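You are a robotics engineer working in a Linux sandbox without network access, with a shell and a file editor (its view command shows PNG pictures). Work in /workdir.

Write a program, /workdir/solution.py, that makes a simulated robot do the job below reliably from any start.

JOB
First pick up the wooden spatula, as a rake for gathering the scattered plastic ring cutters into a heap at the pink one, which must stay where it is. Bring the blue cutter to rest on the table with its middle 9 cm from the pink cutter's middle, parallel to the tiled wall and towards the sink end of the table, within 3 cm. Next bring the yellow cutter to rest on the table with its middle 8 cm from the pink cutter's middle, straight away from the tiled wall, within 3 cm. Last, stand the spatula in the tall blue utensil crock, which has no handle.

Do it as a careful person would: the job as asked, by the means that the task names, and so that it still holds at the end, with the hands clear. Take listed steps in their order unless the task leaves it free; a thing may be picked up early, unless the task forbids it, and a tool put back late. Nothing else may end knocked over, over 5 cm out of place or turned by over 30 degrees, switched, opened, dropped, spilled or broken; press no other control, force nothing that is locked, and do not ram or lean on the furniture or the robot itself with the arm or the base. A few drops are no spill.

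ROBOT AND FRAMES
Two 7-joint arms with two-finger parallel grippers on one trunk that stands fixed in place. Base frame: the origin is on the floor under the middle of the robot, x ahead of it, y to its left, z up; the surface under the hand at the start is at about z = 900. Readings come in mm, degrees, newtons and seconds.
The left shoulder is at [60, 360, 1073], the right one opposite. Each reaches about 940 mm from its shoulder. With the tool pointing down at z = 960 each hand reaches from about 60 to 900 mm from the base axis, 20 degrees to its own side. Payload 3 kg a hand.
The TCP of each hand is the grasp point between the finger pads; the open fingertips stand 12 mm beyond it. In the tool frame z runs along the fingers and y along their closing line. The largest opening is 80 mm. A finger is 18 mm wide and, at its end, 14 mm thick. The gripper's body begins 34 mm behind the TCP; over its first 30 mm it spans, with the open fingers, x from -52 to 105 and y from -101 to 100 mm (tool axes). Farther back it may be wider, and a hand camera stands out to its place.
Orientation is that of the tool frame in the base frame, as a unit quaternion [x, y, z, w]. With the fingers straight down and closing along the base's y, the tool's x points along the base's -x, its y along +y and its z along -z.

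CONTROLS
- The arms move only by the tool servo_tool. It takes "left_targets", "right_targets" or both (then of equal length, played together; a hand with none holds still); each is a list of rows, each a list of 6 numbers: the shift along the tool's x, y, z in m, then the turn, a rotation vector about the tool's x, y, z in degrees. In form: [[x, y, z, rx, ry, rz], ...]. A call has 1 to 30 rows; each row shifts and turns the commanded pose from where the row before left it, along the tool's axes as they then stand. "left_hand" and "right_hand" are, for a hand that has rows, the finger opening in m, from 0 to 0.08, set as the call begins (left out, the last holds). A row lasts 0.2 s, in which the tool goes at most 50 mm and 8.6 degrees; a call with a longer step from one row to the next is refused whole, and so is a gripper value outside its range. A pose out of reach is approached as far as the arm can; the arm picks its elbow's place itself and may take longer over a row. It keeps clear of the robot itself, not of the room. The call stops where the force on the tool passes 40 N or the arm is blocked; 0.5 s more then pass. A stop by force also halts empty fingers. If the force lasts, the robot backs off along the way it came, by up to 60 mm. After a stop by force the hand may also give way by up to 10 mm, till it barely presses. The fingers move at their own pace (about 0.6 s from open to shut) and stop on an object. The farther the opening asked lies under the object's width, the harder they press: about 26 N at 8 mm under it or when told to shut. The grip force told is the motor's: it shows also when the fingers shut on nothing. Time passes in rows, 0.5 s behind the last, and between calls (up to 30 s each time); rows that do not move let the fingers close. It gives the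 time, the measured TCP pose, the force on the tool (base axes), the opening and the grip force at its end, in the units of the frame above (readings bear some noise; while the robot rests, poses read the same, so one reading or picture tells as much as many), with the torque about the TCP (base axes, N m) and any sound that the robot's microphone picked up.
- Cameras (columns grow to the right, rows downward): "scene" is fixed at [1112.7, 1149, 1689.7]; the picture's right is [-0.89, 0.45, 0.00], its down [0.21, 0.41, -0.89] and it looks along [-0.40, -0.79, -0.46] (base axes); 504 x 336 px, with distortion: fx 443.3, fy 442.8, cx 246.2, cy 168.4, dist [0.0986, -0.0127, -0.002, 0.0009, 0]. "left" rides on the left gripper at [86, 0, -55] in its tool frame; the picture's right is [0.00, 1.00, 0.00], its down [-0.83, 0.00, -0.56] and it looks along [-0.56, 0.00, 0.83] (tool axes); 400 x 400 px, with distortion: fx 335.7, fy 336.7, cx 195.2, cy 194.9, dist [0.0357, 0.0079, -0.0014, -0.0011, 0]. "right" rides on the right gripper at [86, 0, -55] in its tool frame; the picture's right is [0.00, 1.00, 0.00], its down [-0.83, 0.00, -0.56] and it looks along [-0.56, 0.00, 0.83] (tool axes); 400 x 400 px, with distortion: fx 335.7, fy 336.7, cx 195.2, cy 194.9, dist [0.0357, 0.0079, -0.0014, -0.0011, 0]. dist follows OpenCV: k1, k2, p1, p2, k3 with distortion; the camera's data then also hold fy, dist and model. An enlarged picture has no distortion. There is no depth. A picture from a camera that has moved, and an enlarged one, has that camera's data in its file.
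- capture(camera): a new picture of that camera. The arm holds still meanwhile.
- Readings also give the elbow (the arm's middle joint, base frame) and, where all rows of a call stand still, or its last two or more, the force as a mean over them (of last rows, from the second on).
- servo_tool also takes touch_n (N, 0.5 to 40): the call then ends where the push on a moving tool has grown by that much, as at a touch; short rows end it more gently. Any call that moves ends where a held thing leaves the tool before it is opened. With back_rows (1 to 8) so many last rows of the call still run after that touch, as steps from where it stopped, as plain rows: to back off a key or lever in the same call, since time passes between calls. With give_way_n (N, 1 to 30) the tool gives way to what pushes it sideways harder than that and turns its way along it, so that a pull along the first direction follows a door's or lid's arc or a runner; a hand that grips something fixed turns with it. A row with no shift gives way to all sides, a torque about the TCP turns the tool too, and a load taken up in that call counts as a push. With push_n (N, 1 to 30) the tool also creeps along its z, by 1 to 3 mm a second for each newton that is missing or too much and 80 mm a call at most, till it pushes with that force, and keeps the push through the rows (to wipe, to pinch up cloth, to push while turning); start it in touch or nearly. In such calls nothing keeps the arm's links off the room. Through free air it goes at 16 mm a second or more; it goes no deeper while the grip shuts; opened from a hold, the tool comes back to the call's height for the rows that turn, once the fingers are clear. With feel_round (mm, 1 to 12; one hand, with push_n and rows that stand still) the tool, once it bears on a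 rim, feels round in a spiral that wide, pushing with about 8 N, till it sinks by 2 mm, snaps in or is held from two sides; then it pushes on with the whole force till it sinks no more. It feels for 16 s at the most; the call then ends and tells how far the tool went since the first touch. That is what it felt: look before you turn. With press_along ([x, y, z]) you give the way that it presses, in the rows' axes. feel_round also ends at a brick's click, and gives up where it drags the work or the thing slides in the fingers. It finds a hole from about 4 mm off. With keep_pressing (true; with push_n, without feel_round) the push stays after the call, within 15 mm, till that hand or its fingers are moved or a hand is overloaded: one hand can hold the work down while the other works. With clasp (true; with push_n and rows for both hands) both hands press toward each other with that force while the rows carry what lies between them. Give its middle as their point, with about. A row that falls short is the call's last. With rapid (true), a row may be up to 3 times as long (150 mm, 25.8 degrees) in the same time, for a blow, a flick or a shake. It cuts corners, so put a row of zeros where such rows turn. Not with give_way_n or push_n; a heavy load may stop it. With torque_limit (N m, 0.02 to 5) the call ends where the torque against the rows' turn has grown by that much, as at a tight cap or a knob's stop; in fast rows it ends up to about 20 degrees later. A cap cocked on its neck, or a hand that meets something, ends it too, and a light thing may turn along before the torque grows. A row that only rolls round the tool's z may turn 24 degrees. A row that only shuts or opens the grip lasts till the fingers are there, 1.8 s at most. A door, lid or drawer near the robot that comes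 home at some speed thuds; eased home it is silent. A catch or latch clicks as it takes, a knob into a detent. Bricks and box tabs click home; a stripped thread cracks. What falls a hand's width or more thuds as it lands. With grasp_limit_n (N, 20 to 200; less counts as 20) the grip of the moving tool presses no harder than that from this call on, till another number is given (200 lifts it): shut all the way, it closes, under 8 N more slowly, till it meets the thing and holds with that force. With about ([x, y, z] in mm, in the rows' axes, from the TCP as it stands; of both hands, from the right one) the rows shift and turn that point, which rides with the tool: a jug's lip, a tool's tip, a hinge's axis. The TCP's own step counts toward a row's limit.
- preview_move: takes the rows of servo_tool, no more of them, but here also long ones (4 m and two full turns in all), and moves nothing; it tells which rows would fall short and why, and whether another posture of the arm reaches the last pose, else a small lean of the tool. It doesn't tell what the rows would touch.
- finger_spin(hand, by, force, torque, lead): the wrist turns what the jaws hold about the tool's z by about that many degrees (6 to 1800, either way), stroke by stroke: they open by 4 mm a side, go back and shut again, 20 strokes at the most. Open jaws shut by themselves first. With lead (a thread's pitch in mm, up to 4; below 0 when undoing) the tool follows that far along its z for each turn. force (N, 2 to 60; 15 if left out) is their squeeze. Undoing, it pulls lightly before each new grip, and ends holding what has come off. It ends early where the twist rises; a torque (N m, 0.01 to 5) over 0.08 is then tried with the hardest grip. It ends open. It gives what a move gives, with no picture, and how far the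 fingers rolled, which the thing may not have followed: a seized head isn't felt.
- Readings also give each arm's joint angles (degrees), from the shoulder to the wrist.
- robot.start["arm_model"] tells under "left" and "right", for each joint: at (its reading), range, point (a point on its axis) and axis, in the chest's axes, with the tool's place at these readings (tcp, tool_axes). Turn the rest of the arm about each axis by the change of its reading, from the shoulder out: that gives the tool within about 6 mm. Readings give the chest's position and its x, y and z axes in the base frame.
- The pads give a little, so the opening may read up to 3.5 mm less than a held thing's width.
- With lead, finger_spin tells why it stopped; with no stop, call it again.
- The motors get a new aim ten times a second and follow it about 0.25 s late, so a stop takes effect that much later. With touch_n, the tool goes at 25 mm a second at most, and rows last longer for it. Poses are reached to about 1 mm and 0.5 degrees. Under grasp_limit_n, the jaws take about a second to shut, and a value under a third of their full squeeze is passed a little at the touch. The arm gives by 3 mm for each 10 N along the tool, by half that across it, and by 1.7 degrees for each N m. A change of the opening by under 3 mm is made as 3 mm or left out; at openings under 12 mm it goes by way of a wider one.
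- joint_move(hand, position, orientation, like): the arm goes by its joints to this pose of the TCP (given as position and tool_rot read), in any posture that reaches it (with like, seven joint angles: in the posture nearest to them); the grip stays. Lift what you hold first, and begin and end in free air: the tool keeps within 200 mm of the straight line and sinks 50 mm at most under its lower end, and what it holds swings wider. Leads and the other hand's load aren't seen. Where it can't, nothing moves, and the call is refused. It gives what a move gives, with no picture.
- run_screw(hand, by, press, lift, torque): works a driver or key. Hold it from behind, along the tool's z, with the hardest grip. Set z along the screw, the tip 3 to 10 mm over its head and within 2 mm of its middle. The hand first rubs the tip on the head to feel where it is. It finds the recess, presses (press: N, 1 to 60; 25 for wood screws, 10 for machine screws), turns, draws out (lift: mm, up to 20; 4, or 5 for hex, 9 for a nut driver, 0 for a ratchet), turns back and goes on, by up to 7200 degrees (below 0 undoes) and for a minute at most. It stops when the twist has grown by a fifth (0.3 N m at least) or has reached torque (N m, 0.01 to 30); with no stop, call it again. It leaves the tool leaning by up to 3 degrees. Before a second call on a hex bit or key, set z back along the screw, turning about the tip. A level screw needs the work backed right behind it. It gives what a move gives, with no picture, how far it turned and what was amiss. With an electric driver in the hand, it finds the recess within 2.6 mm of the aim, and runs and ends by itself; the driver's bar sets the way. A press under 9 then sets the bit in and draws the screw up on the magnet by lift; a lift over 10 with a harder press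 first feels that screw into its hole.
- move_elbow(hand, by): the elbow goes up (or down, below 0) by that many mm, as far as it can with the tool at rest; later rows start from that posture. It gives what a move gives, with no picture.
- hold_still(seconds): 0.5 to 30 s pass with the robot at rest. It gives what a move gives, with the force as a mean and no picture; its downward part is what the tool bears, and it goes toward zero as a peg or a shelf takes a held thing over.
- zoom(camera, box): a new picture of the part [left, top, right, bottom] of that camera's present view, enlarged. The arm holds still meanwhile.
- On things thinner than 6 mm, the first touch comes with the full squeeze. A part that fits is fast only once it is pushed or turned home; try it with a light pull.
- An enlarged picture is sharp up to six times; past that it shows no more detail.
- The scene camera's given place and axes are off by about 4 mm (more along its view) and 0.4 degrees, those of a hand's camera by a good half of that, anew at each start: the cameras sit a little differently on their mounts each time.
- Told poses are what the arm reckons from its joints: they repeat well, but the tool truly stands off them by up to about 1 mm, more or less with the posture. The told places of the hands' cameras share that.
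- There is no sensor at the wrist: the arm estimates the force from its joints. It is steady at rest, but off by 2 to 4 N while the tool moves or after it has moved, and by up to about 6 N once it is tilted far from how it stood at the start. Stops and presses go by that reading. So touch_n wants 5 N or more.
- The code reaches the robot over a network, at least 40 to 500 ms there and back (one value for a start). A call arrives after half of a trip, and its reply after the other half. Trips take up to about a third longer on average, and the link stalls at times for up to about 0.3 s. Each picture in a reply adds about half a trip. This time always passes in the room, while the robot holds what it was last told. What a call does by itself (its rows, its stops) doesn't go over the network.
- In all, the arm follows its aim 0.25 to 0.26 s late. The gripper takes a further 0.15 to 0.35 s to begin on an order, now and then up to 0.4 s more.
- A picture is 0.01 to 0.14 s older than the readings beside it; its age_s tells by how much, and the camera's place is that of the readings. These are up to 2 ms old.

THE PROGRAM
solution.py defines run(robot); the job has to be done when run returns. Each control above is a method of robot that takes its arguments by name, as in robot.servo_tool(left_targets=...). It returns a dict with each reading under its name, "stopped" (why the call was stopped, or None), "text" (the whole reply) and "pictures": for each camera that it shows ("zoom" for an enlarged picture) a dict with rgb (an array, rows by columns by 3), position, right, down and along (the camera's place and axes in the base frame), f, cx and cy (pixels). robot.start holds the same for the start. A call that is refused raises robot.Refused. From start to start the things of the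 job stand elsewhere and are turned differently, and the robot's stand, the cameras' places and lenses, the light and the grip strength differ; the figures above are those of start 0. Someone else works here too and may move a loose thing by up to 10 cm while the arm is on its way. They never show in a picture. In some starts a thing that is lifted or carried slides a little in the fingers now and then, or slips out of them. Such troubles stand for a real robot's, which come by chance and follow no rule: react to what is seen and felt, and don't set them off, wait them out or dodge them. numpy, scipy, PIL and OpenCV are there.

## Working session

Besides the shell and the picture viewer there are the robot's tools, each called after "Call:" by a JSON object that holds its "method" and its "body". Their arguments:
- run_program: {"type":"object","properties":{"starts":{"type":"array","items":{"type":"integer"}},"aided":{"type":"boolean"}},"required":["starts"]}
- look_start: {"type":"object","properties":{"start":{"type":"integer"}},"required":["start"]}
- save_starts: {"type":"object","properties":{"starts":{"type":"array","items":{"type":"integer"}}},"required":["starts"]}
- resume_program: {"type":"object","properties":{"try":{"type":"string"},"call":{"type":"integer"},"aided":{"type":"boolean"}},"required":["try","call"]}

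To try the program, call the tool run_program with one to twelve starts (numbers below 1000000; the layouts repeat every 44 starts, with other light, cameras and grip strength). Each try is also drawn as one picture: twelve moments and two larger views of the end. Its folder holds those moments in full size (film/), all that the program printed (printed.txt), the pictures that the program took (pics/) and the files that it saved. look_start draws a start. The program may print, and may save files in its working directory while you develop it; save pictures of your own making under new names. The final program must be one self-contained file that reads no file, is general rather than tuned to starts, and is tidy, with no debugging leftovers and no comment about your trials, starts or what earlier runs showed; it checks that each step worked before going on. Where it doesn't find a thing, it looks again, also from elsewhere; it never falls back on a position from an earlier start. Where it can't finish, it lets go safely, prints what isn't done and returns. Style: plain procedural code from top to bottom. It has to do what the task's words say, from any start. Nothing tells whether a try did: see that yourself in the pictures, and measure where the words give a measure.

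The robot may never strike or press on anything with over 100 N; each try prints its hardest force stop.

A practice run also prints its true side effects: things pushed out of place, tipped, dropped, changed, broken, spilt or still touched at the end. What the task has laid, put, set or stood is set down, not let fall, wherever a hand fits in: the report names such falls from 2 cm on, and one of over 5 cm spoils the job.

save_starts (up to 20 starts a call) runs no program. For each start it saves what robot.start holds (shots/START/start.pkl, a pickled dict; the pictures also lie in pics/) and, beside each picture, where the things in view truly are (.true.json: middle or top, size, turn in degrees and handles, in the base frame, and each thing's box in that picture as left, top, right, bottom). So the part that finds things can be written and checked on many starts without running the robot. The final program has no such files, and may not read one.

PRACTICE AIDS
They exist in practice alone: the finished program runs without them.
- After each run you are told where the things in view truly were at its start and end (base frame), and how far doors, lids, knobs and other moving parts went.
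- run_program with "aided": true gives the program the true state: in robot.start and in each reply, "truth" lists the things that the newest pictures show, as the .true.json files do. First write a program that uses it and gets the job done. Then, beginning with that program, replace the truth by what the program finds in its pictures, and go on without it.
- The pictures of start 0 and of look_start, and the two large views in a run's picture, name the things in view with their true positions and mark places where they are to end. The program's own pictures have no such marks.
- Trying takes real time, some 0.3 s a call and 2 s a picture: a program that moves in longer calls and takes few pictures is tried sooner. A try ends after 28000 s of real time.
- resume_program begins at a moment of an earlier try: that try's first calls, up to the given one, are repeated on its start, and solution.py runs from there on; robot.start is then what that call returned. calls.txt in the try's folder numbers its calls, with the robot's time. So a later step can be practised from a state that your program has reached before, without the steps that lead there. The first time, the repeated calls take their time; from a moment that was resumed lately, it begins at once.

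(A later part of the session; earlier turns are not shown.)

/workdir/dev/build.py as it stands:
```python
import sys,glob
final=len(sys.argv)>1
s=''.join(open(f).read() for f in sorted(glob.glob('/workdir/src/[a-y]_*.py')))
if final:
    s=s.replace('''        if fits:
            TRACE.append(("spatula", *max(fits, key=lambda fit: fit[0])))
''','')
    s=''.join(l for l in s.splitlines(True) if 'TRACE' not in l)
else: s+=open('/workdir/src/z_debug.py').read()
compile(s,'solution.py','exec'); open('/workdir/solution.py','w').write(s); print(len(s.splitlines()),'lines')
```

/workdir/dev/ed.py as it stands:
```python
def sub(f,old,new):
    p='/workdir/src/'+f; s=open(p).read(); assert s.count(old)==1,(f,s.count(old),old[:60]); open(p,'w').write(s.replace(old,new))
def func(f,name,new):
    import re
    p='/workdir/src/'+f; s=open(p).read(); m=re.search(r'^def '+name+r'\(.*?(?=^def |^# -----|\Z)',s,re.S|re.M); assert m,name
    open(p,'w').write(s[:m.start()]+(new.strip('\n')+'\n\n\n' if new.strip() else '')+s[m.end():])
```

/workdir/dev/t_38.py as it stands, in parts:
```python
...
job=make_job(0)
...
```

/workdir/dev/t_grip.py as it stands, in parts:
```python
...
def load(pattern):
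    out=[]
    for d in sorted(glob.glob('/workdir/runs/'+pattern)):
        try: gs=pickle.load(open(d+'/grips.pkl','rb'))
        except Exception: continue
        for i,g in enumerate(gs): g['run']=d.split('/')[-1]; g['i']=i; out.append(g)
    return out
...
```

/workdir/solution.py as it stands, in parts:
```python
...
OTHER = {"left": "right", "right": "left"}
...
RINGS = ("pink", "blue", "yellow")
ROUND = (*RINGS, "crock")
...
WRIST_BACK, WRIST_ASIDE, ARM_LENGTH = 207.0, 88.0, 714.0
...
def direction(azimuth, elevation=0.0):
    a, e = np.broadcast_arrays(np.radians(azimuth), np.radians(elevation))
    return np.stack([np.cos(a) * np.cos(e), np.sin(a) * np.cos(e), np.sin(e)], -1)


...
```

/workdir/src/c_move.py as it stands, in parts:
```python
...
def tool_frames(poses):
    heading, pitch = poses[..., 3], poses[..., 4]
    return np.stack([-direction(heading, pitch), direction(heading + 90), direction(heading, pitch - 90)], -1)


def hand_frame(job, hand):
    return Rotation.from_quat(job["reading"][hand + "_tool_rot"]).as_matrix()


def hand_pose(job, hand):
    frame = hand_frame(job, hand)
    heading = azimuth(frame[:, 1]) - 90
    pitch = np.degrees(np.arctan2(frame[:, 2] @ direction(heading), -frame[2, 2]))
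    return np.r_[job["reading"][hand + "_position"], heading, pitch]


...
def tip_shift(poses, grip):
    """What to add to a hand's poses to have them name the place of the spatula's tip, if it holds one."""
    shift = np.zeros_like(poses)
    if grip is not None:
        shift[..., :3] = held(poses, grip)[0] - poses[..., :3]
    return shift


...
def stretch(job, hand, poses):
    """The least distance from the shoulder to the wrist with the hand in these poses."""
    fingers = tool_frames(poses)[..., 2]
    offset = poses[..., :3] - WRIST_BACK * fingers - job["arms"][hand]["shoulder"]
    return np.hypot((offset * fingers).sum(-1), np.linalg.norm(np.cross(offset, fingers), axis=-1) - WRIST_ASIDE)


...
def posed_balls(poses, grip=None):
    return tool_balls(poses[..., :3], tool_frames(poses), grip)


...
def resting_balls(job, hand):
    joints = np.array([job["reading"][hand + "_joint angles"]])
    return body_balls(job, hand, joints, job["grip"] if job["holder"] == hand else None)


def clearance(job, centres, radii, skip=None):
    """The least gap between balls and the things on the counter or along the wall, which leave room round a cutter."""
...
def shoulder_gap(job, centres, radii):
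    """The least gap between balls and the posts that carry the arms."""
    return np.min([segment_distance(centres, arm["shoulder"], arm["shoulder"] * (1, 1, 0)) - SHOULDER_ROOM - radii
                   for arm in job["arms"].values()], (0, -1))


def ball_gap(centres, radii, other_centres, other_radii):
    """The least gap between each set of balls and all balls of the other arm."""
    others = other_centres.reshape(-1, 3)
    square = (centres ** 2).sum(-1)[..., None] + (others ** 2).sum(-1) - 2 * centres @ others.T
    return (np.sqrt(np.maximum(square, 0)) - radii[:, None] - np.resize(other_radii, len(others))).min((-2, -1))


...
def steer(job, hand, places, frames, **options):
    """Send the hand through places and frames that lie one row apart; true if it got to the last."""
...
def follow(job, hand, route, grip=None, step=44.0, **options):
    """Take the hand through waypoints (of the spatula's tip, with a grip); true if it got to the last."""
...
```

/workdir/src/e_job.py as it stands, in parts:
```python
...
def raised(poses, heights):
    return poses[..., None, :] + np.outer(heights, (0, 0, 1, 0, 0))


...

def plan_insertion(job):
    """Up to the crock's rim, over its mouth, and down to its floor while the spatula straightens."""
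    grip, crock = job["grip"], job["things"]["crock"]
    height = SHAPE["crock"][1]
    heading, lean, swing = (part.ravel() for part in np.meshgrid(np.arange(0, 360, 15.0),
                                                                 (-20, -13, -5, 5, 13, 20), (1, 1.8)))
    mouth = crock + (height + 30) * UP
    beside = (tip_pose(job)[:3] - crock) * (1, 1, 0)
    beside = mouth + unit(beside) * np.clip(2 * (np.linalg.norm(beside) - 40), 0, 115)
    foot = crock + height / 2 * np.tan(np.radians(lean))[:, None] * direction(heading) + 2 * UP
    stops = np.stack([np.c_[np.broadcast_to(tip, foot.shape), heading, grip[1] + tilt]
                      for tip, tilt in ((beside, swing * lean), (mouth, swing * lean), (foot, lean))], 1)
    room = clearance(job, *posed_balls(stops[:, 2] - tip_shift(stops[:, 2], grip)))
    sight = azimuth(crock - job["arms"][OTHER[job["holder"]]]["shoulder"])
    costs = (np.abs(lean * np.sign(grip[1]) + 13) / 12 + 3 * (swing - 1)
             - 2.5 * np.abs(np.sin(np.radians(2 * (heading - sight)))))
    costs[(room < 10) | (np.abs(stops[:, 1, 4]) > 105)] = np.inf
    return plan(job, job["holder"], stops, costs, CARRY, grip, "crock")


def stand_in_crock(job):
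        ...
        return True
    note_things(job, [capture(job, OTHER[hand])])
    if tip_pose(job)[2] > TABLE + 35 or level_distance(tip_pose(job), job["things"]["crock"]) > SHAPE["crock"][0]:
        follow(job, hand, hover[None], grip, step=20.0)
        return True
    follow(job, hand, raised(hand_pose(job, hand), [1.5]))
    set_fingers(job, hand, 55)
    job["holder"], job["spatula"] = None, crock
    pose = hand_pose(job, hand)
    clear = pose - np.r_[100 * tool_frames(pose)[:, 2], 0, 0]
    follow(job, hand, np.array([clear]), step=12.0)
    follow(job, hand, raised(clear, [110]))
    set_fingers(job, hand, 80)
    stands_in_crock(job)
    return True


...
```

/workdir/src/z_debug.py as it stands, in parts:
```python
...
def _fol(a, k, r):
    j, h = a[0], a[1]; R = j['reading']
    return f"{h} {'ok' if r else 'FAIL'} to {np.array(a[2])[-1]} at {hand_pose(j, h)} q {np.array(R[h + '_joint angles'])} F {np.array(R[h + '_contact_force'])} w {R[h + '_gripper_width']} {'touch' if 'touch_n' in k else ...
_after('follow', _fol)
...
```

```bash
cd /workdir && python3 - <<'E'
import sys; sys.path.insert(0,'dev')
from ed import func
func('c_move.py','draw_back','''
def draw_back(job, hand, grip):
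    """Level a hand that is stuck and, if it lacks room or its arm is stretched, take it a short step away."""
    steps = 60 * direction(*np.meshgrid(np.arange(0, 360, 30), (15, 55))).reshape(-1, 3)
    poses = hand_pose(job, hand) + np.pad(steps, ((1, 0), (0, 2)))
    balls = posed_balls(poses, grip)
    gaps = np.minimum.reduce([clearance(job, *balls), shoulder_gap(job, *balls),
                              ball_gap(*balls, *resting_balls(job, OTHER[hand])) - 40])
    costs = np.maximum(stretch(job, hand, poses) + 60 - ARM_LENGTH, 0) + 4 * np.maximum(20 - gaps, 0)
    costs[0] -= 10
    follow(job, hand, poses[None, np.argmin(costs)], step=20.0)
''')
E
sed -i 's/solve(j,h,np.array(\[j\[.reading.\]\[h+._joint angles.\]\]),r,12)/plain_posture(j,h,r)/' dev/t_38.py; python3 dev/t_38.py | tail -12; python3 dev/build.py
cat > dev/resume38.py <<'E'

def survey(job):
    JOB['j'] = job
    job['counter'] = dict(origin=np.array([834, -283, 900.]), sinkward=direction(-135), away=direction(135), end=295., front=585.)
    job['things'] = dict(pink=np.array([715,-32,900.]),blue=np.array([645,-92,900.]),yellow=np.array([648,23,900.]),crock=np.array([779,386,900.]))
    job['doubts'] = dict.fromkeys(ROUND, 5.0); job['placed'] = set(RINGS); job['due'] = {'crock'}
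    job['holder'] = 'left'; job['grip'] = np.array([242, 50, 0.])
    draw_back(job, 'left', job['grip'])
bare = lambda job, points: np.ones(points.shape[:-1], bool)
_first = run
def run(robot):
    robot.start['arm_model'] = ARM
    _first(robot)
E
python3 - <<'E'
import pickle
A=pickle.load(open('/workdir/shots/20/start.pkl','rb'))['arm_model']
open('/workdir/solution.py','a').write(open('/workdir/dev/resume38.py').read()+f'\nARM={A!r}\n')
E
```

```text
 [-164.  164.]
 [ -33.  179.]
 [-209.  119.]]
draw back to [[ 773.  212. 1236.  -51.  -12.]]
[ 14.  37.  -0.  45.  -5. 108. -36.] [ 721.  218. 1193.  -49.  -11.] -0.024228594169521098
True [('why', 50, np.int64(50), np.int64(36), np.int64(50)), ('lay', array([562.,  18.,  60.,   0.]), np.float64(-2.5), np.int64(156))] 0.5460481643676758
True [('why', 50, np.int64(43), np.int64(47), np.int64(49)), ('lay', array([530., -14.,  80.,   0.]), np.float64(-1.0195530853645607), np.int64(156))] 0.5924186706542969
(array([[ 579.,  379., 1067.,  -49.,  -11.],
       [ 664.,  382., 1090.,  -30.,   37.],
       [ 664.,  382., 1090.,  -30.,   37.],
       [ 779.,  386., 1090.,  -30.,   37.],
       [ 763.,  395.,  902.,  -30.,   37.]]), np.float64(12.011012058954606), array([ -4.,  -1.,   0.,  93.,  24.,  58., -42.])) [('why', 50, np.int64(36), np.int64(50), np.int64(44))]
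1540 lines
```

Call:
{"method": "resume_program", "body": {"try": "029_start38", "call": 192, "aided": true}}

```text
start 38: the program ran to its end; ended at 448 s after 55 calls; force stops 0; side effects: none; picture: runs/032_start38/film.png
truly, at the start (base frame, mm): wooden spatula middle [566.0, 204.0, 906.0], turned -121.0 degrees; round dough cutter middle [474.0, 4.0, 917.0], turned -61.0 degrees; table right end top [834.0, -283.0, 900.0], turned -135.0 degrees; small dough cutter middle [511.0, -247.0, 917.0], turned -23.0 degrees; utensil crock middle [779.0, 386.0, 980.0], turned 69.0 degrees
truly, at the end (base frame, mm): wooden spatula middle [807.0, 367.0, 1036.0], turned 149.0 degrees; round dough cutter middle [645.0, -92.0, 917.0], turned -56.0 degrees; table right end top [834.0, -283.0, 900.0], turned -135.0 degrees; small dough cutter middle [648.0, 23.0, 917.0], turned -6.0 degrees; utensil crock middle [779.0, 386.0, 980.0], turned 69.0 degrees
truly, parts that move: kettle switch turns from 0 (shut) to 14 (open) degrees: 0 at the start, 0 to 0 on the way, 0 at the end; kettle lid turns from 0 (shut) to 82 (open) degrees: -0 at the start, -0 to -0 on the way, -0 at the end; pan cupboard door turns from 0 (shut) to 108 (open) degrees: 0 at the start, 0 to 0 on the way, 0 at the end
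Done: the pink cutter is 2 mm from its place.
Done: the blue cutter is 8 mm from its place.
Done: the yellow cutter is 9 mm from its place.
Done: the spatula stands in the crock.
clock 447.6
```

```bash
cd /workdir && python3 dev/build.py; grep -v "note_things\|capture" runs/032_start38/log.txt | cut -c1-260 | head -60
```

```text
1540 lines
 346.0 == draw_back 
 347.6    follow 0.01s left FAIL to [ 774.  211. 1237.  -51.  -14.] at [ 830.  212. 1220.  -52.  -13.] q [ 24.  51. -14.  28. -24.  89. -35.] F [ 1. -0.  0.] w 11.6    TEXT clock: 347.6 | left_position: [830.3, 212.3, 1219.9] | left_tool_rot: [0.39, 0.864, 0.3
 347.6    find_grip 0.02s NONE [242.  59.   4.] blade 0.54 all 0.51
 347.6    plan 0.27s right n=281 #156 cost 23.1 swing lvl 1483 end [ 512. -177. 1483.   65.   34.] q [ 11. -14.   0.  81.  27.  91. -49.] why [[50, 49, 48, 49]]
 353.2    swing 0.01s right ok to [ 512. -178. 1483.   66.   34.] at [ 512. -178. 1483.   66.   34.] q [ 52. -17. -30.  83.  14.  87. -42.] F [ 2.  1. -1.] w 79.9    dq [ 42.  -4. -30.   1. -13.  -4.   7.]
 353.2    find_grip 0.02s NONE [242.  56.   0.] blade 0.00 all 0.11
 353.2    plan 0.23s right n=281 #0 cost 29.3 near lvl 1483 end [ 512. -178. 1483.   66.   34.] q [ 52. -17. -30.  82.  15.  87. -42.] why [[50, 49, 49, 49]]
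 355.1    find_grip 0.03s NONE [242.  58.   0.] blade 0.00 all 0.12
 355.1    plan 0.22s right n=281 #3 cost 40.5 swing lvl 1390 end [ 300.  248. 1390.   10.   38.] q [ 79.  14.  -0.  62. -35.  88.  65.] why [[50, 49, 49, 49]]
 359.0    swing 0.01s right ok to [ 300.  247. 1392.   10.   38.] at [ 300.  247. 1392.   10.   38.] q [ 75.  15.   6.  61. -37.  90.  66.] F [ 1. -1. -2.] w 79.9    dq [-4.  1.  6. -1. -2.  1.  1.]
 359.0    find_grip 0.03s NONE [241.  65.  -0.] blade 0.43 all 0.21
 359.0    plan 0.26s right n=281 #0 cost 46.9 near lvl 1392 end [ 300.  247. 1392.   10.   38.] q [ 75.  15.   6.  61. -37.  90.  66.] why [[50, 49, 36, 49]]
 361.0    find_grip 0.02s NONE [241.  65.  -0.] blade 0.44 all 0.21
 361.0    plan 0.14s right n=281 #184 cost 49.6 swing lvl 1488 end [ 507. -275. 1488.   69.   37.] q [ -6. -15.  -0.  81.  36. 100. -64.] why [[50, 49, 32, 49]]
 365.3    swing 0.01s right ok to [ 509. -275. 1488.   69.   37.] at [ 509. -275. 1488.   69.   37.] q [ 39. -18. -31.  82.  23.  94. -56.] F [ 1.  1. -1.] w 79.9    dq [ 45.  -4. -31.   1. -14.  -6.   8.]
 365.3 == lay_down left
 365.3    plan 0.32s left n=790 #113 cost 2.9 swing lvl 990 end [ 493.   72.  908. -100.  -40.] q [ 61.  52.   0.  62. -24.  98. -35.] why [[50, 50, 32, 50], [50, 34, 13, 50]]
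 365.3    trace lay [466. -78.  80.   0.] -1.4158798028507924 201
 365.3    plan 0.79s right n=281 #179 cost 12.0 swing lvl 1332 end [ 405. -284. 1332.   74.    4.] q [ 10. -33.  -0. 112.   4.  99. -63.] why [[50, 50, 45, 48]]
 369.8    swing 0.01s right ok to [ 405. -284. 1332.   73.    4.] at [ 405. -284. 1332.   73.    4.] q [ 32. -35. -14. 112.  -4.  99. -54.] F [ 1. -0. -0.] w 79.9    dq [ 22.  -1. -14.  -0.  -8.   0.   9.]
 373.6    swing 0.01s left ok to [ 451. -174.  997. -100.  -40.] at [ 451. -174.  997. -100.  -40.] q [ 62.  49.  -0.  56. -24. 107. -39.] F [ 3. -0.  3.] w 11.6    dq [ 0.  1. -0. -1.  0.  1. -0.]
 374.9    follow 0.01s left ok to [ 493.   72.  938. -100.  -40.] at [ 450. -173.  946. -100.  -40.] q [ 63.  50.  -2.  62. -23. 100. -36.] F [0. 1. 1.] w 11.6   
 377.1    follow 0.01s left ok to [ 493.   72.  908. -100.  -40.] at [ 449. -172.  916. -100.  -40.] q [ 63.  52.  -2.  62. -23.  98. -36.] F [2. 1. 3.] w 11.6 touch  
 380.4    follow 0.01s left ok to [ 450. -172. 1036. -100.  -40.] at [ 450. -173. 1036. -100.  -40.] q [ 63.  48.  -2.  52. -24. 111. -41.] F [2. 0. 1.] w 48.5   
 382.3 == look_for_spatula 
 382.3    plan 0.15s right n=281 #68 cost 11.2 swing lvl 1405 end [ 423.  -24. 1405.  -51.  -15.] q [ 36.  -1.  -0.  70.  16. 111.  93.] why [[50, 39, 21, 36]]
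 386.9    swing 0.01s right ok to [ 422.  -24. 1406.  -51.  -14.] at [ 422.  -24. 1406.  -51.  -14.] q [ 23.  -1.  12.  70.  16. 111.  92.] F [-2. -1. -0.] w 79.9    dq [-12.  -0.  12.  -0.   0.   0.  -0.]
 386.9    find_spatula 0.07s 1 views (array([467., -76.,  81.,   0.]), True)
 386.9 == pick_up [467. -76.  81.   0.]
 386.9    plan 0.10s left n=49 #0 cost 0.6 near lvl 1025 end [ 453. -172.  915.  -99.  -40.] q [ 62.  53.  -1.  61. -23.  99. -35.] why [[50, 27, 50, 47]]
 386.9    plan 0.11s right n=49 #0 cost 18.9 swing lvl 1025 end [ 453. -172.  915.  -99.  -40.] q [ 21.  -4.  -2. 153.  76.  36.  52.] why [[50, 43, 50, 39]]
 386.9    plan 0.36s right n=281 #63 cost 7.5 swing lvl 1319 end [ 370.   16. 1319.  -10.   -4.] q [ 49.  -8.  -0.  91.   4. 100.  59.] why [[50, 37, 22, 41]]
 389.9    swing 0.01s right ok to [ 371.   17. 1318.   -9.   -4.] at [ 371.   17. 1318.   -9.   -4.] q [ 29.  -8.  18.  91.   6. 100.  57.] F [-1. -0. -1.] w 79.9    dq [-20.  -0.  18.   0.   3.   0.  -2.]
 393.2    follow 0.01s left ok to [ 453. -172.  960.  -99.  -40.] at [ 452. -172.  961.  -99.  -40.] q [ 62.  50.  -1.  59. -23. 103. -37.] F [1. 1. 2.] w 47.9   
 393.2    trace hover [-4. -1.  0.  3.] 0.7253573719205304
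 396.8    follow 0.01s left ok to [ 453. -172.  915.  -99.  -40.] at [ 452. -173.  916.  -99.  -40.] q [ 62.  52.  -1.  61. -23.  99. -35.] F [ 2. -0.  3.] w 47.9 touch  
 400.2    follow 0.00s left ok to [ 452. -173.  991.  -99.  -40.] at [ 453. -173.  991.  -99.  -40.] q [ 62.  49.  -1.  56. -23. 106. -38.] F [1. 0. 1.] w 11.6   
 400.2    find_grip 0.03s ok [238.  47. -17.] blade 0.88 all 0.79 centre err [1. 3. 2.]
 401.6    follow 0.01s left ok to [491.  69. 970. -99. -40.] at [ 453. -173.  991.  -99.  -40.] q [ 62.  49.  -1.  56. -23. 106. -38.] F [1. 0. 1.] w 11.6   
 401.6    find_grip 0.02s ok [238.  47. -17.] blade 0.86 all 0.77 centre err [1. 3. 2.]
 401.6 == stand_in_crock 
 401.6    plan 0.12s left n=288 #92 cost 13.6 swing lvl 1090 end [763. 395. 902. -30.  34.] q [ -3.  19.  -0.  92.  28.  42. -50.] why [[50, 37, 50, 50]]
 401.6    plan 0.78s right n=281 #32 cost 16.8 swing lvl 1476 end [ 294.  169. 1476.   23.   30.] q [ 75.   7.  -0.  56. -24.  96.  45.] why [[50, 50, 48, 50]]
 405.3    swing 0.01s right ok to [ 294.  169. 1476.   23.   30.] at [ 294.  169. 1476.   23.   30.] q [ 46.   8.  34.  56. -29.  98.  47.] F [ 0. -0. -1.] w 79.9    dq [-29.   1.  34.  -0.  -6.   1.   2.]
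 409.4    swing 0.01s left ok to [ 742.  276. 1332.  -30.   34.] at [ 742.  276. 1332.  -30.   34.] q [ 14.   8. -11.  82.  18.  60. -32.] F [-1. -0.  0.] w 11.6    dq [ 10.   0. -11.  -0.   1.   0.  -1.]
 411.1    follow 0.01s left ok to [ 779.  386. 1090.  -30.   34.] at [ 821.  361. 1331.  -30.   35.] q [  6.  28. -17.  52.  30.  73. -39.] F [-0. -0.  0.] w 11.6   
 411.1    find_grip 0.02s ok [233.  48. -16.] blade 0.85 all 0.67 centre err [-2.  2.  3.]
 411.1 == stand_in_crock 
 411.1    plan 0.29s left n=288 #92 cost 14.0 near lvl 1090 end [763. 395. 902. -30.  35.] q [ 10.  20. -15.  92.  35.  44. -54.] why [[50, 50, 30, 44], [50, 50, 41, 47]]
 412.8    follow 0.00s left ok to [ 779.  386. 1090.  -30.   35.] at [ 820.  363. 1324.  -30.   35.] q [  6.  27. -17.  55.  29.  71. -40.] F [-0. -1.  0.] w 11.6   
 421.9    follow 0.01s left FAIL to [763. 395. 902. -30.  35.] at [ 804.  371. 1151.  -30.   35.] q [  8.  19. -14.  91.  34.  44. -53.] F [-1. -0.  2.] w 11.6 touch stopped in row 8 (left hand): the force on the tool changed by as much 
 423.3    follow 0.00s left ok to [ 804.  371. 1152.  -30.   35.] at [ 805.  371. 1152.  -30.   34.] q [  8.  20. -14.  90.  33.  46. -52.] F [-1. -0. -0.] w 10.9   
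 428.0    follow 0.00s left ok to [ 756.  399. 1234.  -30.   34.] at [ 755.  400. 1234.  -30.   34.] q [  7.   9. -16.  93.  29.  53. -50.] F [ 1. -1.  0.] w 55.1   
 429.4    follow 0.00s left ok to [ 756.  399. 1344.  -30.   34.] at [ 756.  399. 1344.  -30.   34.] q [  5.  13. -16.  73.  26.  69. -44.] F [-1. -1. -0.] w 55.1   
 431.1 == stands_in_crock 
 431.1    plan 0.14s left n=281 #246 cost 4.9 swing lvl 1247 end [ 706.  491. 1247.  -55.   14.] q [-15.  17.   0.  72.  13.  86. -71.] why [[50, 49, 42, 49]]
 433.0    swing 0.00s left ok to [ 705.  491. 1247.  -55.   14.] at [ 705.  491. 1247.  -55.   14.] q [ -2.  18. -17.  72.  19.  88. -74.] F [ 1. -2.  1.] w 79.9    dq [ 13.   1. -17.  -0.   5.   1.  -3.]
 433.0    wood_in_crock 0.01s True
 433.0 == look_for pink
 433.0    plan 0.14s right n=281 #101 cost 4.9 swing lvl 1131 end [ 647.  -49. 1131.   14.    4.] q [28. 17. -0. 88. -1. 71. 15.] why [[50, 42, 50, 46]]
```

```bash
cd /workdir && sed -n 2p runs/032_start38/log.txt | cut -c180-900; grep -h "FAIL" runs/030_start38/log.txt runs/030_start34/log.txt | grep -v "touch\|left the tool" | cut -c1-420; python3 - <<'E'
import sys; sys.path.insert(0,'dev')
from ed import func,sub
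func('c_move.py','draw_back','''
def draw_back(job, hand, grip):
    """Take a hand that is stuck a short step away if it lacks room or its arm is stretched, and level it."""
    steps = 60 * direction(*np.meshgrid(np.arange(0, 360, 30), (15, 55))).reshape(-1, 3)
    poses = hand_pose(job, hand) + np.pad(steps, ((1, 0), (0, 2)))
    balls = posed_balls(poses, grip)
    gaps = np.minimum.reduce([clearance(job, *balls), shoulder_gap(job, *balls),
                              ball_gap(*balls, *resting_balls(job, OTHER[hand])) - 40])
    costs = np.maximum(stretch(job, hand, poses) + 60 - ARM_LENGTH, 0) + 4 * np.maximum(20 - gaps, 0)
    costs[0] -= 10
    steer(job, hand, np.linspace(poses[0], poses[np.argmin(costs)], 4)[1:, :3], [hand_frame(job, hand)] * 3)
    follow(job, hand, hand_pose(job, hand)[None])
''')
sub('z_debug.py',"""R['text'].replace(chr(10), ' | ')[:420]""","""' | '.join(l for l in R['text'].splitlines() if not l.startswith(('left_', 'right_', 'chest', 'clock')))[:420]""")
E
python3 dev/build.py; python3 - <<'E'
import pickle
A=pickle.load(open('/workdir/shots/20/start.pkl','rb'))['arm_model']
open('/workdir/solution.py','a').write(open('/workdir/dev/resume38.py').read()+f'\nARM={A!r}\n')
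E
```

```text
 347.6 | left_position: [830.3, 212.3, 1219.9] | left_tool_rot: [0.39, 0.864, 0.314, 0.058] | left_contact_force: [1.3, -0.2, 0.5] | left_ft_torque: [0.03, 0.08, 0.02] | left_gripper_width: 11.6 | left_grip_force: 26.1 | left_joint angles: [23.8, 51.2, -13.6, 27.6, -24.5, 89.2, -34.6] | left_elbow: [338.9, 257.9, 1208.1] | left hand out of reach, approached as far as the arm can: row 4 (row 4: the arm is stretc
 239.3    follow 0.00s left FAIL to [ 770.  368. 1231. -120.   17.] at [ 762.  354. 1178. -120.   17.] q [  -9.   49.   16.   28.    3.  112. -117.] F [ 1. -1. -1.] w 54.8    TEXT clock: 239.3 | left_position: [762.1, 354.5, 1178.0] | left_tool_rot: [0.857, 0.494, -0.125, 0.072] | left_contact_force: [0.6, -1.3, -1.0] | left_ft_torque: [0.25, 0.03, 0.13] | left_gripper_width: 54.8 | left_grip_force: 0.1 | left_joint 
 240.3    follow 0.00s left FAIL to [ 770.  368. 1341. -120.   17.] at [ 761.  355. 1181. -120.   17.] q [ -10.   48.   18.   30.    2.  111. -117.] F [ 0. -1. -0.] w 54.8    TEXT clock: 240.3 | left_position: [760.6, 355.2, 1181.0] | left_tool_rot: [0.857, 0.494, -0.125, 0.073] | left_contact_force: [0.1, -1.3, -0.4] | left_ft_torque: [0.2, 0.15, 0.0] | left_gripper_width: 54.8 | left_grip_force: 0.0 | left_joint an
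 107.6    follow 0.01s left FAIL to [ 594. -227. 1280. -114.   29.] at [ 593. -226. 1166. -114.   29.] q [ 34.  57.  28.  25.   4.  90. -66.] F [-2.  0.  1.] w 80.0    TEXT clock: 107.6 | left_position: [593.4, -225.9, 1165.5] | left_tool_rot: [0.811, 0.53, -0.209, 0.135] | left_contact_force: [-1.5, 0.2, 0.8] | left_ft_torque: [0.0, -0.15, -0.02] | left_gripper_width: 80.0 | left_grip_force: 0.1 | left_joint angles:
1541 lines
```

Call:
{"method": "resume_program", "body": {"try": "029_start38", "call": 192, "aided": true}}

```text
start 38: the program ran to its end; ended at 396 s after 26 calls; force stops 0; side effects: none; picture: runs/033_start38/film.png
truly, at the start (base frame, mm): wooden spatula middle [566.0, 204.0, 906.0], turned -121.0 degrees; round dough cutter middle [474.0, 4.0, 917.0], turned -61.0 degrees; table right end top [834.0, -283.0, 900.0], turned -135.0 degrees; small dough cutter middle [511.0, -247.0, 917.0], turned -23.0 degrees; utensil crock middle [779.0, 386.0, 980.0], turned 69.0 degrees
truly, at the end (base frame, mm): wooden spatula middle [806.0, 366.0, 1036.0], turned 140.0 degrees; round dough cutter middle [645.0, -92.0, 917.0], turned -56.0 degrees; table right end top [834.0, -283.0, 900.0], turned -135.0 degrees; small dough cutter middle [648.0, 23.0, 917.0], turned -6.0 degrees; utensil crock middle [779.0, 386.0, 980.0], turned 69.0 degrees
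Done: the pink cutter is 3 mm from its place.
Done: the blue cutter is 6 mm from its place.
Done: the yellow cutter is 8 mm from its place.
Done: the spatula stands in the crock.
clock 395.6
```

```bash
cd /workdir && python3 dev/build.py; grep -v "note_things\|capture" runs/033_start38/log.txt | cut -c1-200 | head -12; echo; awk '/== stand_in_crock/{f=1} f' runs/030_start38/log.txt | grep -v "note_things\|capture" | cut -c1-250; echo; python3 dev/tl.py 030_start34 | cut -c1-260 | awk 'NR>4'
```

```text
1541 lines
 346.0 == draw_back 
 349.4    follow 0.00s left FAIL to [ 774.  212. 1236.  -51.  -13.] at [ 774.  211. 1236.  -52.  -12.] q [ 23.  48. -13.  24. -14. 104. -39.] F [1. 0. 0.] w 11.6    TEXT left hand out of reach, approa
 349.4    find_grip 0.02s ok [242.  51. -20.] blade 0.70 all 0.62 centre err [-22.  -5.  -1.]
 349.4 == stand_in_crock 
 349.4    plan 0.13s left n=288 #90 cost 13.5 swing lvl 1090 end [766. 399. 902. -45.  38.] q [ -7.  20.   2.  89.  38.  50. -70.] why [[50, 50, 50, 38]]
 349.4    plan 0.80s right n=281 #58 cost 19.7 near lvl 1304 end [ 286.   80. 1304.   30.   46.] q [ 61. -31.   7. 129. -32.  47.  53.] why [[50, 50, 50, 50]]
 352.0    follow 0.00s right ok to [ 286.   80. 1304.   30.   46.] at [ 285.   79. 1304.   30.   46.] q [ 60. -31.   8. 129. -31.  47.  52.] F [ 2.  1. -2.] w 79.9   
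 355.1    swing 0.01s left ok to [ 699.  348. 1334.  -45.   38.] at [ 699.  348. 1334.  -45.   38.] q [  2.   1.  -9.  89.  32.  67. -58.] F [-2. -2.  0.] w 11.6    dq [ 9.  0. -9. -0.  0.  0.  0.]
 356.7    follow 0.00s left ok to [ 779.  386. 1090.  -45.   38.] at [ 812.  352. 1335.  -45.   38.] q [ -2.  29.  -8.  50.  34.  77. -53.] F [-2. -1. -0.] w 11.6   
 356.7    find_grip 0.02s ok [238.  49.  -7.] blade 0.91 all 0.86 centre err [-3.  2.  0.]
 356.7 == stand_in_crock 
 356.7    plan 0.23s left n=288 #90 cost 14.5 near lvl 1090 end [766. 399. 902. -45.  36.] q [  1.  21.  -8.  88.  38.  53. -69.] why [[50, 50, 30, 43], [50, 50, 39, 46]]

 216.4 == stand_in_crock 
 216.4    plan 0.28s left n=288 #31 cost 17.0 swing lvl 1090 end [ 802.  407.  902. -135.   21.] q [  -3.   43.   -3.   45.   16.  107. -137.] why [[50, 36, 50, 50], [50, 33, 50, 50]]
 216.4    plan 0.89s right n=281 #157 cost 25.9 swing lvl 1215 end [ 588. -178. 1215.   73.   53.] q [  8. -13.  -0. 123.  58.  59. -93.] why [[50, 50, 47, 50]]
 219.7    swing 0.01s right ok to [ 588. -178. 1215.   73.   52.] at [ 588. -178. 1215.   73.   52.] q [ 47. -16. -35. 124.  48.  51. -87.] F [ 2.  2. -2.] w 79.9    dq [ 39.  -4. -35.   1. -10.  -8.   6.]
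 221.9    swing 0.01s left ok to [ 645.  188. 1281. -135.    5.] at [ 645.  188. 1281. -135.    5.] q [  -1.   16.   20.   67.   -1.  100. -116.] F [-1. -2.  0.] w 11.2    dq [-16.   1.  20.   0.  -5.  -0.   3.]
 223.4    follow 0.00s left ok to [ 781.  387. 1090. -135.    5.] at [ 688.  294. 1282. -135.    5.] q [  -6.   23.   17.   56.   -3.  105. -126.] F [-0. -2. -1.] w 11.2   
 223.4    find_grip 0.02s ok [227.  37.   7.] blade 0.91 all 0.90 centre err [1. 1. 3.]
 223.4 == stand_in_crock 
 223.4    plan 0.13s left n=288 #33 cost 11.3 near lvl 1090 end [ 796.  412.  902. -120.   17.] q [ -13.   37.   16.   57.    5.   95. -119.] why [[50, 50, 48, 49]]
 225.4    follow 0.00s left ok to [ 781.  387. 1090. -120.    1.] at [ 714.  271. 1283. -120.    1.] q [  -1.   29.   15.   46.   -6.  106. -110.] F [-0. -0. -1.] w 11.2   
 234.4    follow 0.01s left FAIL to [ 796.  412.  902. -120.   17.] at [ 756.  344. 1135. -120.   17.] q [ -12.   37.   16.   57.    5.   96. -119.] F [-0. -2.  1.] w 11.2 touch stopped in row 7 (left hand): the force on the tool changed by as much 
 235.8    follow 0.00s left ok to [ 756.  344. 1136. -120.   17.] at [ 756.  344. 1135. -120.   17.] q [ -12.   37.   16.   57.    5.   96. -119.] F [-0. -2. -2.] w 11.2   
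 239.3    follow 0.00s left FAIL to [ 770.  368. 1231. -120.   17.] at [ 762.  354. 1178. -120.   17.] q [  -9.   49.   16.   28.    3.  112. -117.] F [ 1. -1. -1.] w 54.8    TEXT clock: 239.3 | left_position: [762.1, 354.5, 1178.0] | left_tool_rot: 
 240.3    follow 0.00s left FAIL to [ 770.  368. 1341. -120.   17.] at [ 761.  355. 1181. -120.   17.] q [ -10.   48.   18.   30.    2.  111. -117.] F [ 0. -1. -0.] w 54.8    TEXT clock: 240.3 | left_position: [760.6, 355.2, 1181.0] | left_tool_rot: 
 241.9 == stands_in_crock 
 241.9    plan 0.08s left n=281 #243 cost 6.7 swing lvl 1343 end [ 633.  509. 1343.  -40.   11.] q [-18.   8.  -0.  70.  10.  96. -56.] why [[50, 47, 33, 49]]
 244.9    swing 0.00s left ok to [ 633.  509. 1343.  -39.   12.] at [ 633.  509. 1343.  -39.   12.] q [-22.   7.   4.  71.   9.  96. -56.] F [ 1. -2.  0.] w 79.9    dq [-4. -0.  4.  0. -0. -0.  1.]
 244.9    wood_in_crock 0.01s True
 244.9 == look_for pink
 244.9    plan 0.08s right n=281 #133 cost 5.1 swing lvl 1129 end [ 688.  -90. 1129.   65.    2.] q [ 23.  22.   0.  80.   2.  76. -42.] why [[50, 49, 50, 50]]
 248.0    swing 0.00s right ok to [ 687.  -91. 1128.   65.    2.] at [ 687.  -91. 1128.   65.    2.] q [ 46.  25. -30.  80.  14.  77. -49.] F [ 0. -0. -1.] w 79.9    dq [ 23.   3. -30.  -0.  12.   1.  -7.]
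 248.0 == look_for blue
 248.0    plan 0.08s right n=281 #0 cost 0.8 near lvl 1128 end [ 687.  -91. 1128.   65.    2.] q [ 46.  25. -30.  80.  14.  77. -49.] why [[50, 48, 49, 50]]
 248.0 == look_for yellow
 248.0    plan 0.11s left n=281 #129 cost 5.2 swing lvl 1133 end [ 612.   96. 1133.  -55.    5.] q [ 25.   7.   0. 102.   3.  67. -31.] why [[50, 46, 49, 47]]
 252.3    swing 0.00s left ok to [ 612.   97. 1132.  -54.    5.] at [ 612.   97. 1132.  -54.    5.] q [  4.   7.  22. 102.  -1.  67. -28.] F [ 0.  0. -1.] w 79.9    dq [-21.   0.  22.   0.  -3.  -0.   2.]
 252.3 == park left
 252.3    plan 0.03s left n=4 #3 cost 2.3 swing lvl 1350 end [ 480.  480. 1350.    0.    0.] q [-16. -17.   0.  95.   0. 102. -16.] why [[8, 8, 8, 8]]
 256.0    swing 0.01s left ok to [ 482.  482. 1349.   -0.    0.] at [ 482.  482. 1349.   -0.    0.] q [-19. -16.   2.  95.   1. 102. -17.] F [ 1. -1. -1.] w 79.9    dq [-3.  0.  2. -0.  1. -0. -1.]
 256.0 == park right
 256.0    plan 0.03s right n=4 #0 cost 2.9 swing lvl 1350 end [ 380. -380. 1350.    0.    0.] q [ -4. -36.  -0. 111.  -0. 105.  -4.] why [[6, 3, 1, 6]]
 260.6    swing 0.01s right ok to [ 381. -381. 1350.    0.    0.] at [ 381. -381. 1350.    0.    0.] q [ 21. -37. -14. 110.  -8. 106.   7.] F [-1.  0. -1.] w 79.9    dq [ 24.  -2. -14.  -0.  -8.   1.  11.]

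28 park left Pl3 ~l[480 380 1350 -0 0] Pr1 Pr13 Pr19 ~r[535 -388 1184 52 35] 
37 park right Pr3 ~r[380 -482 1349 0 0] S[709., 201., 175., 0] 
40 look_for_spatula Pl6 ~l[623 299 1142 -49 11] S[706., 199., 174., 0] 
45 pick_up [706 199 174 0] Pl30 Pr39 Pr11 ~r[644 30 1160 -266 21] ~l[800 188 1024 -6 0] L[800 189 958 -6 0] L[800 189 912 -6 0] L[800 189 987 -6 0] 
64 look_for_spatula Pl6 ~l[622 298 1142 -50 11] S[714., 196., 172., 0] 
67 pick_up [714 196 172 0] Pl30 Pr31 Pr7 ~l[807 184 1023 -8 -0] L[807 182 958 -8 0] L[807 182 912 -8 0] L[807 182 988 -8 0] G[241 91 7] 
83 rake blue at [601 -30] off 160 Pl5 Pr23 ~r[686 -190 1244 -235 11] ~l[459 -166 1080 -114 31] G[240 89 10] 
91 rake blue at [601 -31] off 160 Pl2 L[540 19 952 -113 29] L[540 19 907 -113 29] L[605 -9 907 -113 29] G[242 89 10] 
98 rake blue at [663 -57] off 93 Pl2 Pr42 ~r[649 -273 1247 -269 14] L[667 -35 907 -114 29]DROP 
104 recover L[594 -227 1280 -114 29]FAIL 
108 look_for Pr8 ~r[531 -392 1361 52 23] Pr17 
110 look_for blue Pr4 Pr14 R[531 -392 1380 52 23] ~r[301 -71 1382 -0 26] R[302 -71 1269 -0 27] 
120 look_for yellow Pr5 
120 look_for_spatula Pr3 S[602., -170., 65., -3] Pr10 R[302 -71 1380 -0 27] ~r[509 -381 1381 66 13] R[509 -382 1247 66 14] S[605., -175., 69., 1] 
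129 pick_up [605 -175 69 1] Pl36 Pr5 Pl6 ~l[595 -17 1142 -67 11] ~r[570 -266 1026 -111 -41] R[571 -265 960 -111 -41] R[571 -265 915 -111 -41] R[570 -265 990 -111 -41] G[238 48 0] 
148 rake blue at [711 -75] off 38 Pr8 Pl6 ~l[601 178 1265 -66 25] R[656 -37 1105 -111 -41] ~r[657 -50 1349 -24 48] R[665 -54 952 -24 48] G[236 44 7] 
158 rake blue at [710 -72] off 42 Pr1 R[666 -47 952 -30 44] R[666 -47 907 -30 44] R[705 -70 907 -30 44] G[237 45 7] Pl16 ~l[735 167 1182 -93 33] G[241 44 7] 
167 rake yellow at [751 -242] off 271 Pr10 Pl10 L[737 168 1277 -92 31] R[705 -70 952 -30 45] ~r[730 -221 1186 -43 62] G[240 44 6] 
173 rake yellow at [751 -242] off 271 Pr6 R[790 -278 952 -43 62] R[790 -278 907 -43 62] R[716 -210 907 -43 62] G[235 43 8] Pl17 G[235 43 8] 
182 rake yellow at [687 -182] off 221 Pr7 R[640 -139 907 -42 43] G[234 43 9] 
187 rake yellow at [618 -112] off 194 Pr8 R[613 -103 907 -60 25] G[234 44 12] 
191 rake yellow at [597 -70] off 184 Pr5 Pl6 ~l[634 71 1162 -99 23] R[612 -100 990 -60 25] ~r[639 -261 1116 -57 -16] R[527 -89 952 -57 -16] G[242 44 13] 
199 rake yellow at [598 -70] off 183 Pr4 R[528 -90 952 -57 -16] R[528 -90 907 -57 -16] R[597 -44 907 -57 -16] G[242 44 14] 
206 rake yellow at [660 -29] off 109 Pr9 R[639 -12 907 -75 -16]DROP 
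208 recover R[655 -231 1280 -71 -16] 
212 look_for Pr7 ~r[721 -107 1142 41 11] 
216 look_for blue Pr1 
216 look_for yellow Pr1 
216 look_for_spatula Pr6 ~r[544 -215 1136 37 7] S[652., -177., 112., 0] 
220 pick_up [652 -177 112 0] Pl48 Pr16 Pl6 ~l[643 168 1175 -94 30] ~r[682 -249 1025 -68 -15] R[681 -249 959 -68 -15] R[681 -249 914 -68 -15] R[681 -248 990 -68 -15] G[225 76 18] 
236 rake yellow at [660 -30] off 109 Pr5 Pl7 ~l[552 14 1155 -34 19] ~r[695 -211 1074 -57 16] G[228 80 18] 
241 rake yellow at [660 -28] off 110 Pr2 R[590 -47 952 -58 20] R[590 -47 907 -58 20] R[665 1 907 -58 20] G[225 77 -9] 
249 rake yellow at [727 15] off 32 Pr3 R[687 18 907 -61 17] G[225 78 -9] R[685 19 952 -61 17] G[225 78 -7] 
253 stand_in_crock PrNONE 
253 lay_down left Pr2 Pl6 ~l[363 4 1151 -42 17] ~r[568 -86 975 20 -12] R[355 -165 934 20 -12] R[355 -165 904 20 -12] R[568 -87 1034 20 -12] 
268 look_for_spatula Pr6 ~r[434 -195 1135 54 7] S[498., -113., -159., 0] 
270 pick_up [498 -113 -159 0] Pl3 Pr17 Pr5 ~r[400 -274 1152 78 16] ~l[588 -78 1025 21 -40] L[589 -77 960 21 -40] L[589 -77 915 21 -40] L[589 -78 991 21 -40] G[241 44 -1] L[360 -167 957 21 -40] G[241 44 -1] Pr19 ~r[568 -377 1439 85 9] G[244 44 -6] Pr17 ~r[472 1
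308 look_for yellow Pr7 ~r[744 -173 1158 88 20] 
311 stand_in_crock Pl29 Pr15 ~r[528 -86 1477 55 32] L[358 -169 990 21 -40] ~l[786 299 1340 0 39] L[849 384 1090 0 39] G[244 41 -4] 
322 stand_in_crock Pl31 Pr27 ~r[284 72 1216 27 54] L[861 383 1105 -0 39] ~l[804 304 1339 60 61] L[849 384 1090 60 61] G[247 38 -1] 
333 stand_in_crock Pl11 L[849 384 1090 60 58] L[864 409 902 60 58]touch L[816 325 1148 60 58] L[774 252 1202 60 58] L[774 252 1312 60 58] 
353 stands_in_crock Pl5 ~l[734 318 1248 29 15] 
355 look_for Pr6 ~r[656 -55 1150 9 16] 
359 look_for blue Pr1 
359 look_for yellow Pl6 ~l[556 125 1247 -27 13] 
363 park left Pl2 ~l[480 380 1350 0 -0] 
366 park right Pr3 ~r[481 -380 1350 -0 -0]
```

```bash
cd /workdir && python3 - <<'E'
import sys; sys.path.insert(0,'dev')
from ed import func,sub
sub('e_job.py','''def plan_insertion(job):''','''def way_out(poses):
    """Where hands go that have let go of a standing spatula: back along their fingers, then up."""
    clear = poses.copy()
    clear[..., :3] -= 100 * tool_frames(poses)[..., 2]
    return raised(clear, (0, 110))


def plan_insertion(job):''')
sub('e_job.py','''    room = clearance(job, *posed_balls(stops[:, 2] - tip_shift(stops[:, 2], grip)))
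''','''    releases = stops[:, 2] - tip_shift(stops[:, 2], grip)
    room = clearance(job, *posed_balls(releases))
    overreach = stretch(job, job["holder"], way_out(releases)).max(1) - ARM_LENGTH
''')
sub('e_job.py','''    costs = (np.abs(lean * np.sign(grip[1]) + 13) / 12 + 3 * (swing - 1)
''','''    costs = (np.abs(lean * np.sign(grip[1]) + 13) / 12 + 3 * (swing - 1) + np.maximum(overreach, 0) / 10
''')
sub('e_job.py','''    pose = hand_pose(job, hand)
    clear = pose - np.r_[100 * tool_frames(pose)[:, 2], 0, 0]
    follow(job, hand, np.array([clear]), step=12.0)
    follow(job, hand, raised(clear, [110]))
''','''    clear, above = way_out(hand_pose(job, hand))
    follow(job, hand, clear[None], step=12.0)
    follow(job, hand, above[None])
''')
E
python3 dev/build.py; timeout 550 python3 dev/t_job.py $(seq 0 19) 2>&1 | cut -c1-160
```

```text
1549 lines
0 ok {'rR': 25, 'rC': 19, 't': 78, 'carry': 63, 'fail': 0, 'push': 7, 'swing': 12, 'pick': 1, 'gap': 73} 5s
1 ok {'rR': 26, 'rC': 21, 't': 80, 'carry': 64, 'fail': 0, 'push': 8, 'swing': 12, 'pick': 1, 'gap': 76} 5s
2 ok {'rR': 24, 'rC': 27, 't': 70, 'carry': 55, 'fail': 0, 'push': 7, 'swing': 9, 'pick': 1, 'gap': 81} 5s
3 ok {'rR': 12, 'rC': 28, 't': 81, 'carry': 65, 'fail': 0, 'push': 9, 'swing': 12, 'pick': 1, 'gap': 84} 5s
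4 ok {'rR': 62, 'rC': 18, 't': 80, 'carry': 61, 'fail': 0, 'push': 7, 'swing': 12, 'pick': 1, 'gap': 46} 5s
5 ok {'rR': 5, 'rC': 13, 't': 82, 'carry': 67, 'fail': 0, 'push': 7, 'swing': 12, 'pick': 1, 'gap': 92} 6s
6 ok {'rR': 71, 'rC': 6, 't': 79, 'carry': 65, 'fail': 0, 'push': 8, 'swing': 12, 'pick': 1, 'gap': 73} 5s
7 ok {'rR': 8, 'rC': 4, 't': 82, 'carry': 67, 'fail': 0, 'push': 7, 'swing': 13, 'pick': 1, 'gap': 67} 6s
8 ok {'rR': 78, 'rC': 12, 't': 112, 'carry': 94, 'fail': 0, 'push': 11, 'swing': 15, 'pick': 1, 'gap': 37} 7s
9 ok {'rR': 26, 'rC': 23, 't': 80, 'carry': 64, 'fail': 0, 'push': 8, 'swing': 11, 'pick': 1, 'gap': 65} 6s
10 ok {'rR': 13, 'rC': 14, 't': 77, 'carry': 62, 'fail': 0, 'push': 8, 'swing': 11, 'pick': 1, 'gap': 40} 5s
11 ok {'rR': 8, 'rC': 12, 't': 88, 'carry': 71, 'fail': 0, 'push': 10, 'swing': 13, 'pick': 1, 'gap': 54} 5s
12 ok {'rR': 13, 'rC': 13, 't': 76, 'carry': 59, 'fail': 0, 'push': 9, 'swing': 10, 'pick': 1, 'gap': 64} 5s
13 ok {'rR': 80, 'rC': 13, 't': 129, 'carry': 111, 'fail': 0, 'push': 13, 'swing': 18, 'pick': 1, 'gap': 62} 8s
14 ok {'rR': 26, 'rC': 29, 't': 86, 'carry': 69, 'fail': 0, 'push': 11, 'swing': 15, 'pick': 1, 'gap': 55} 7s
15 ok {'rR': 18, 'rC': 51, 't': 112, 'carry': 97, 'fail': 0, 'push': 10, 'swing': 17, 'pick': 1, 'gap': 77} 7s
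16 ok {'rR': 52, 'rC': 17, 't': 143, 'carry': 118, 'fail': 0, 'push': 13, 'swing': 22, 'pick': 2, 'gap': 63} 10s
17 ok {'rR': 53, 'rC': 3, 't': 84, 'carry': 68, 'fail': 0, 'push': 8, 'swing': 13, 'pick': 1, 'gap': 64} 6s
18 ok {'rR': 83, 'rC': 13, 't': 107, 'carry': 91, 'fail': 0, 'push': 9, 'swing': 17, 'pick': 1, 'gap': 77} 6s
19 ok {'rR': 24, 'rC': 18, 't': 86, 'carry': 71, 'fail': 0, 'push': 7, 'swing': 14, 'pick': 1, 'gap': 54} 5s
```

```bash
cd /workdir && ls && wc -l solution.py src/*.py && ls runs 2>/dev/null | tail -5; cat dev/build.py
```

```text
dev
pics
runs
shots
solution.py
src
src_v1
src_v2
src_v3
src_v4
start0
  1549 solution.py
   119 src/a_head.py
   294 src/b_see.py
   356 src/c_move.py
   259 src/d_look.py
   449 src/e_job.py
    72 src/z_debug.py
  3098 total
030_start38
030_start40
031_start38
032_start38
033_start38
import sys,glob
final=len(sys.argv)>1
s=''.join(open(f).read() for f in sorted(glob.glob('/workdir/src/[a-y]_*.py')))
if final:
    s=s.replace('''        if fits:
            TRACE.append(("spatula", *max(fits, key=lambda fit: fit[0])))
''','')
    s=''.join(l for l in s.splitlines(True) if 'TRACE' not in l)
else: s+=open('/workdir/src/z_debug.py').read()
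compile(s,'solution.py','exec'); open('/workdir/solution.py','w').write(s); print(len(s.splitlines()),'lines')
```

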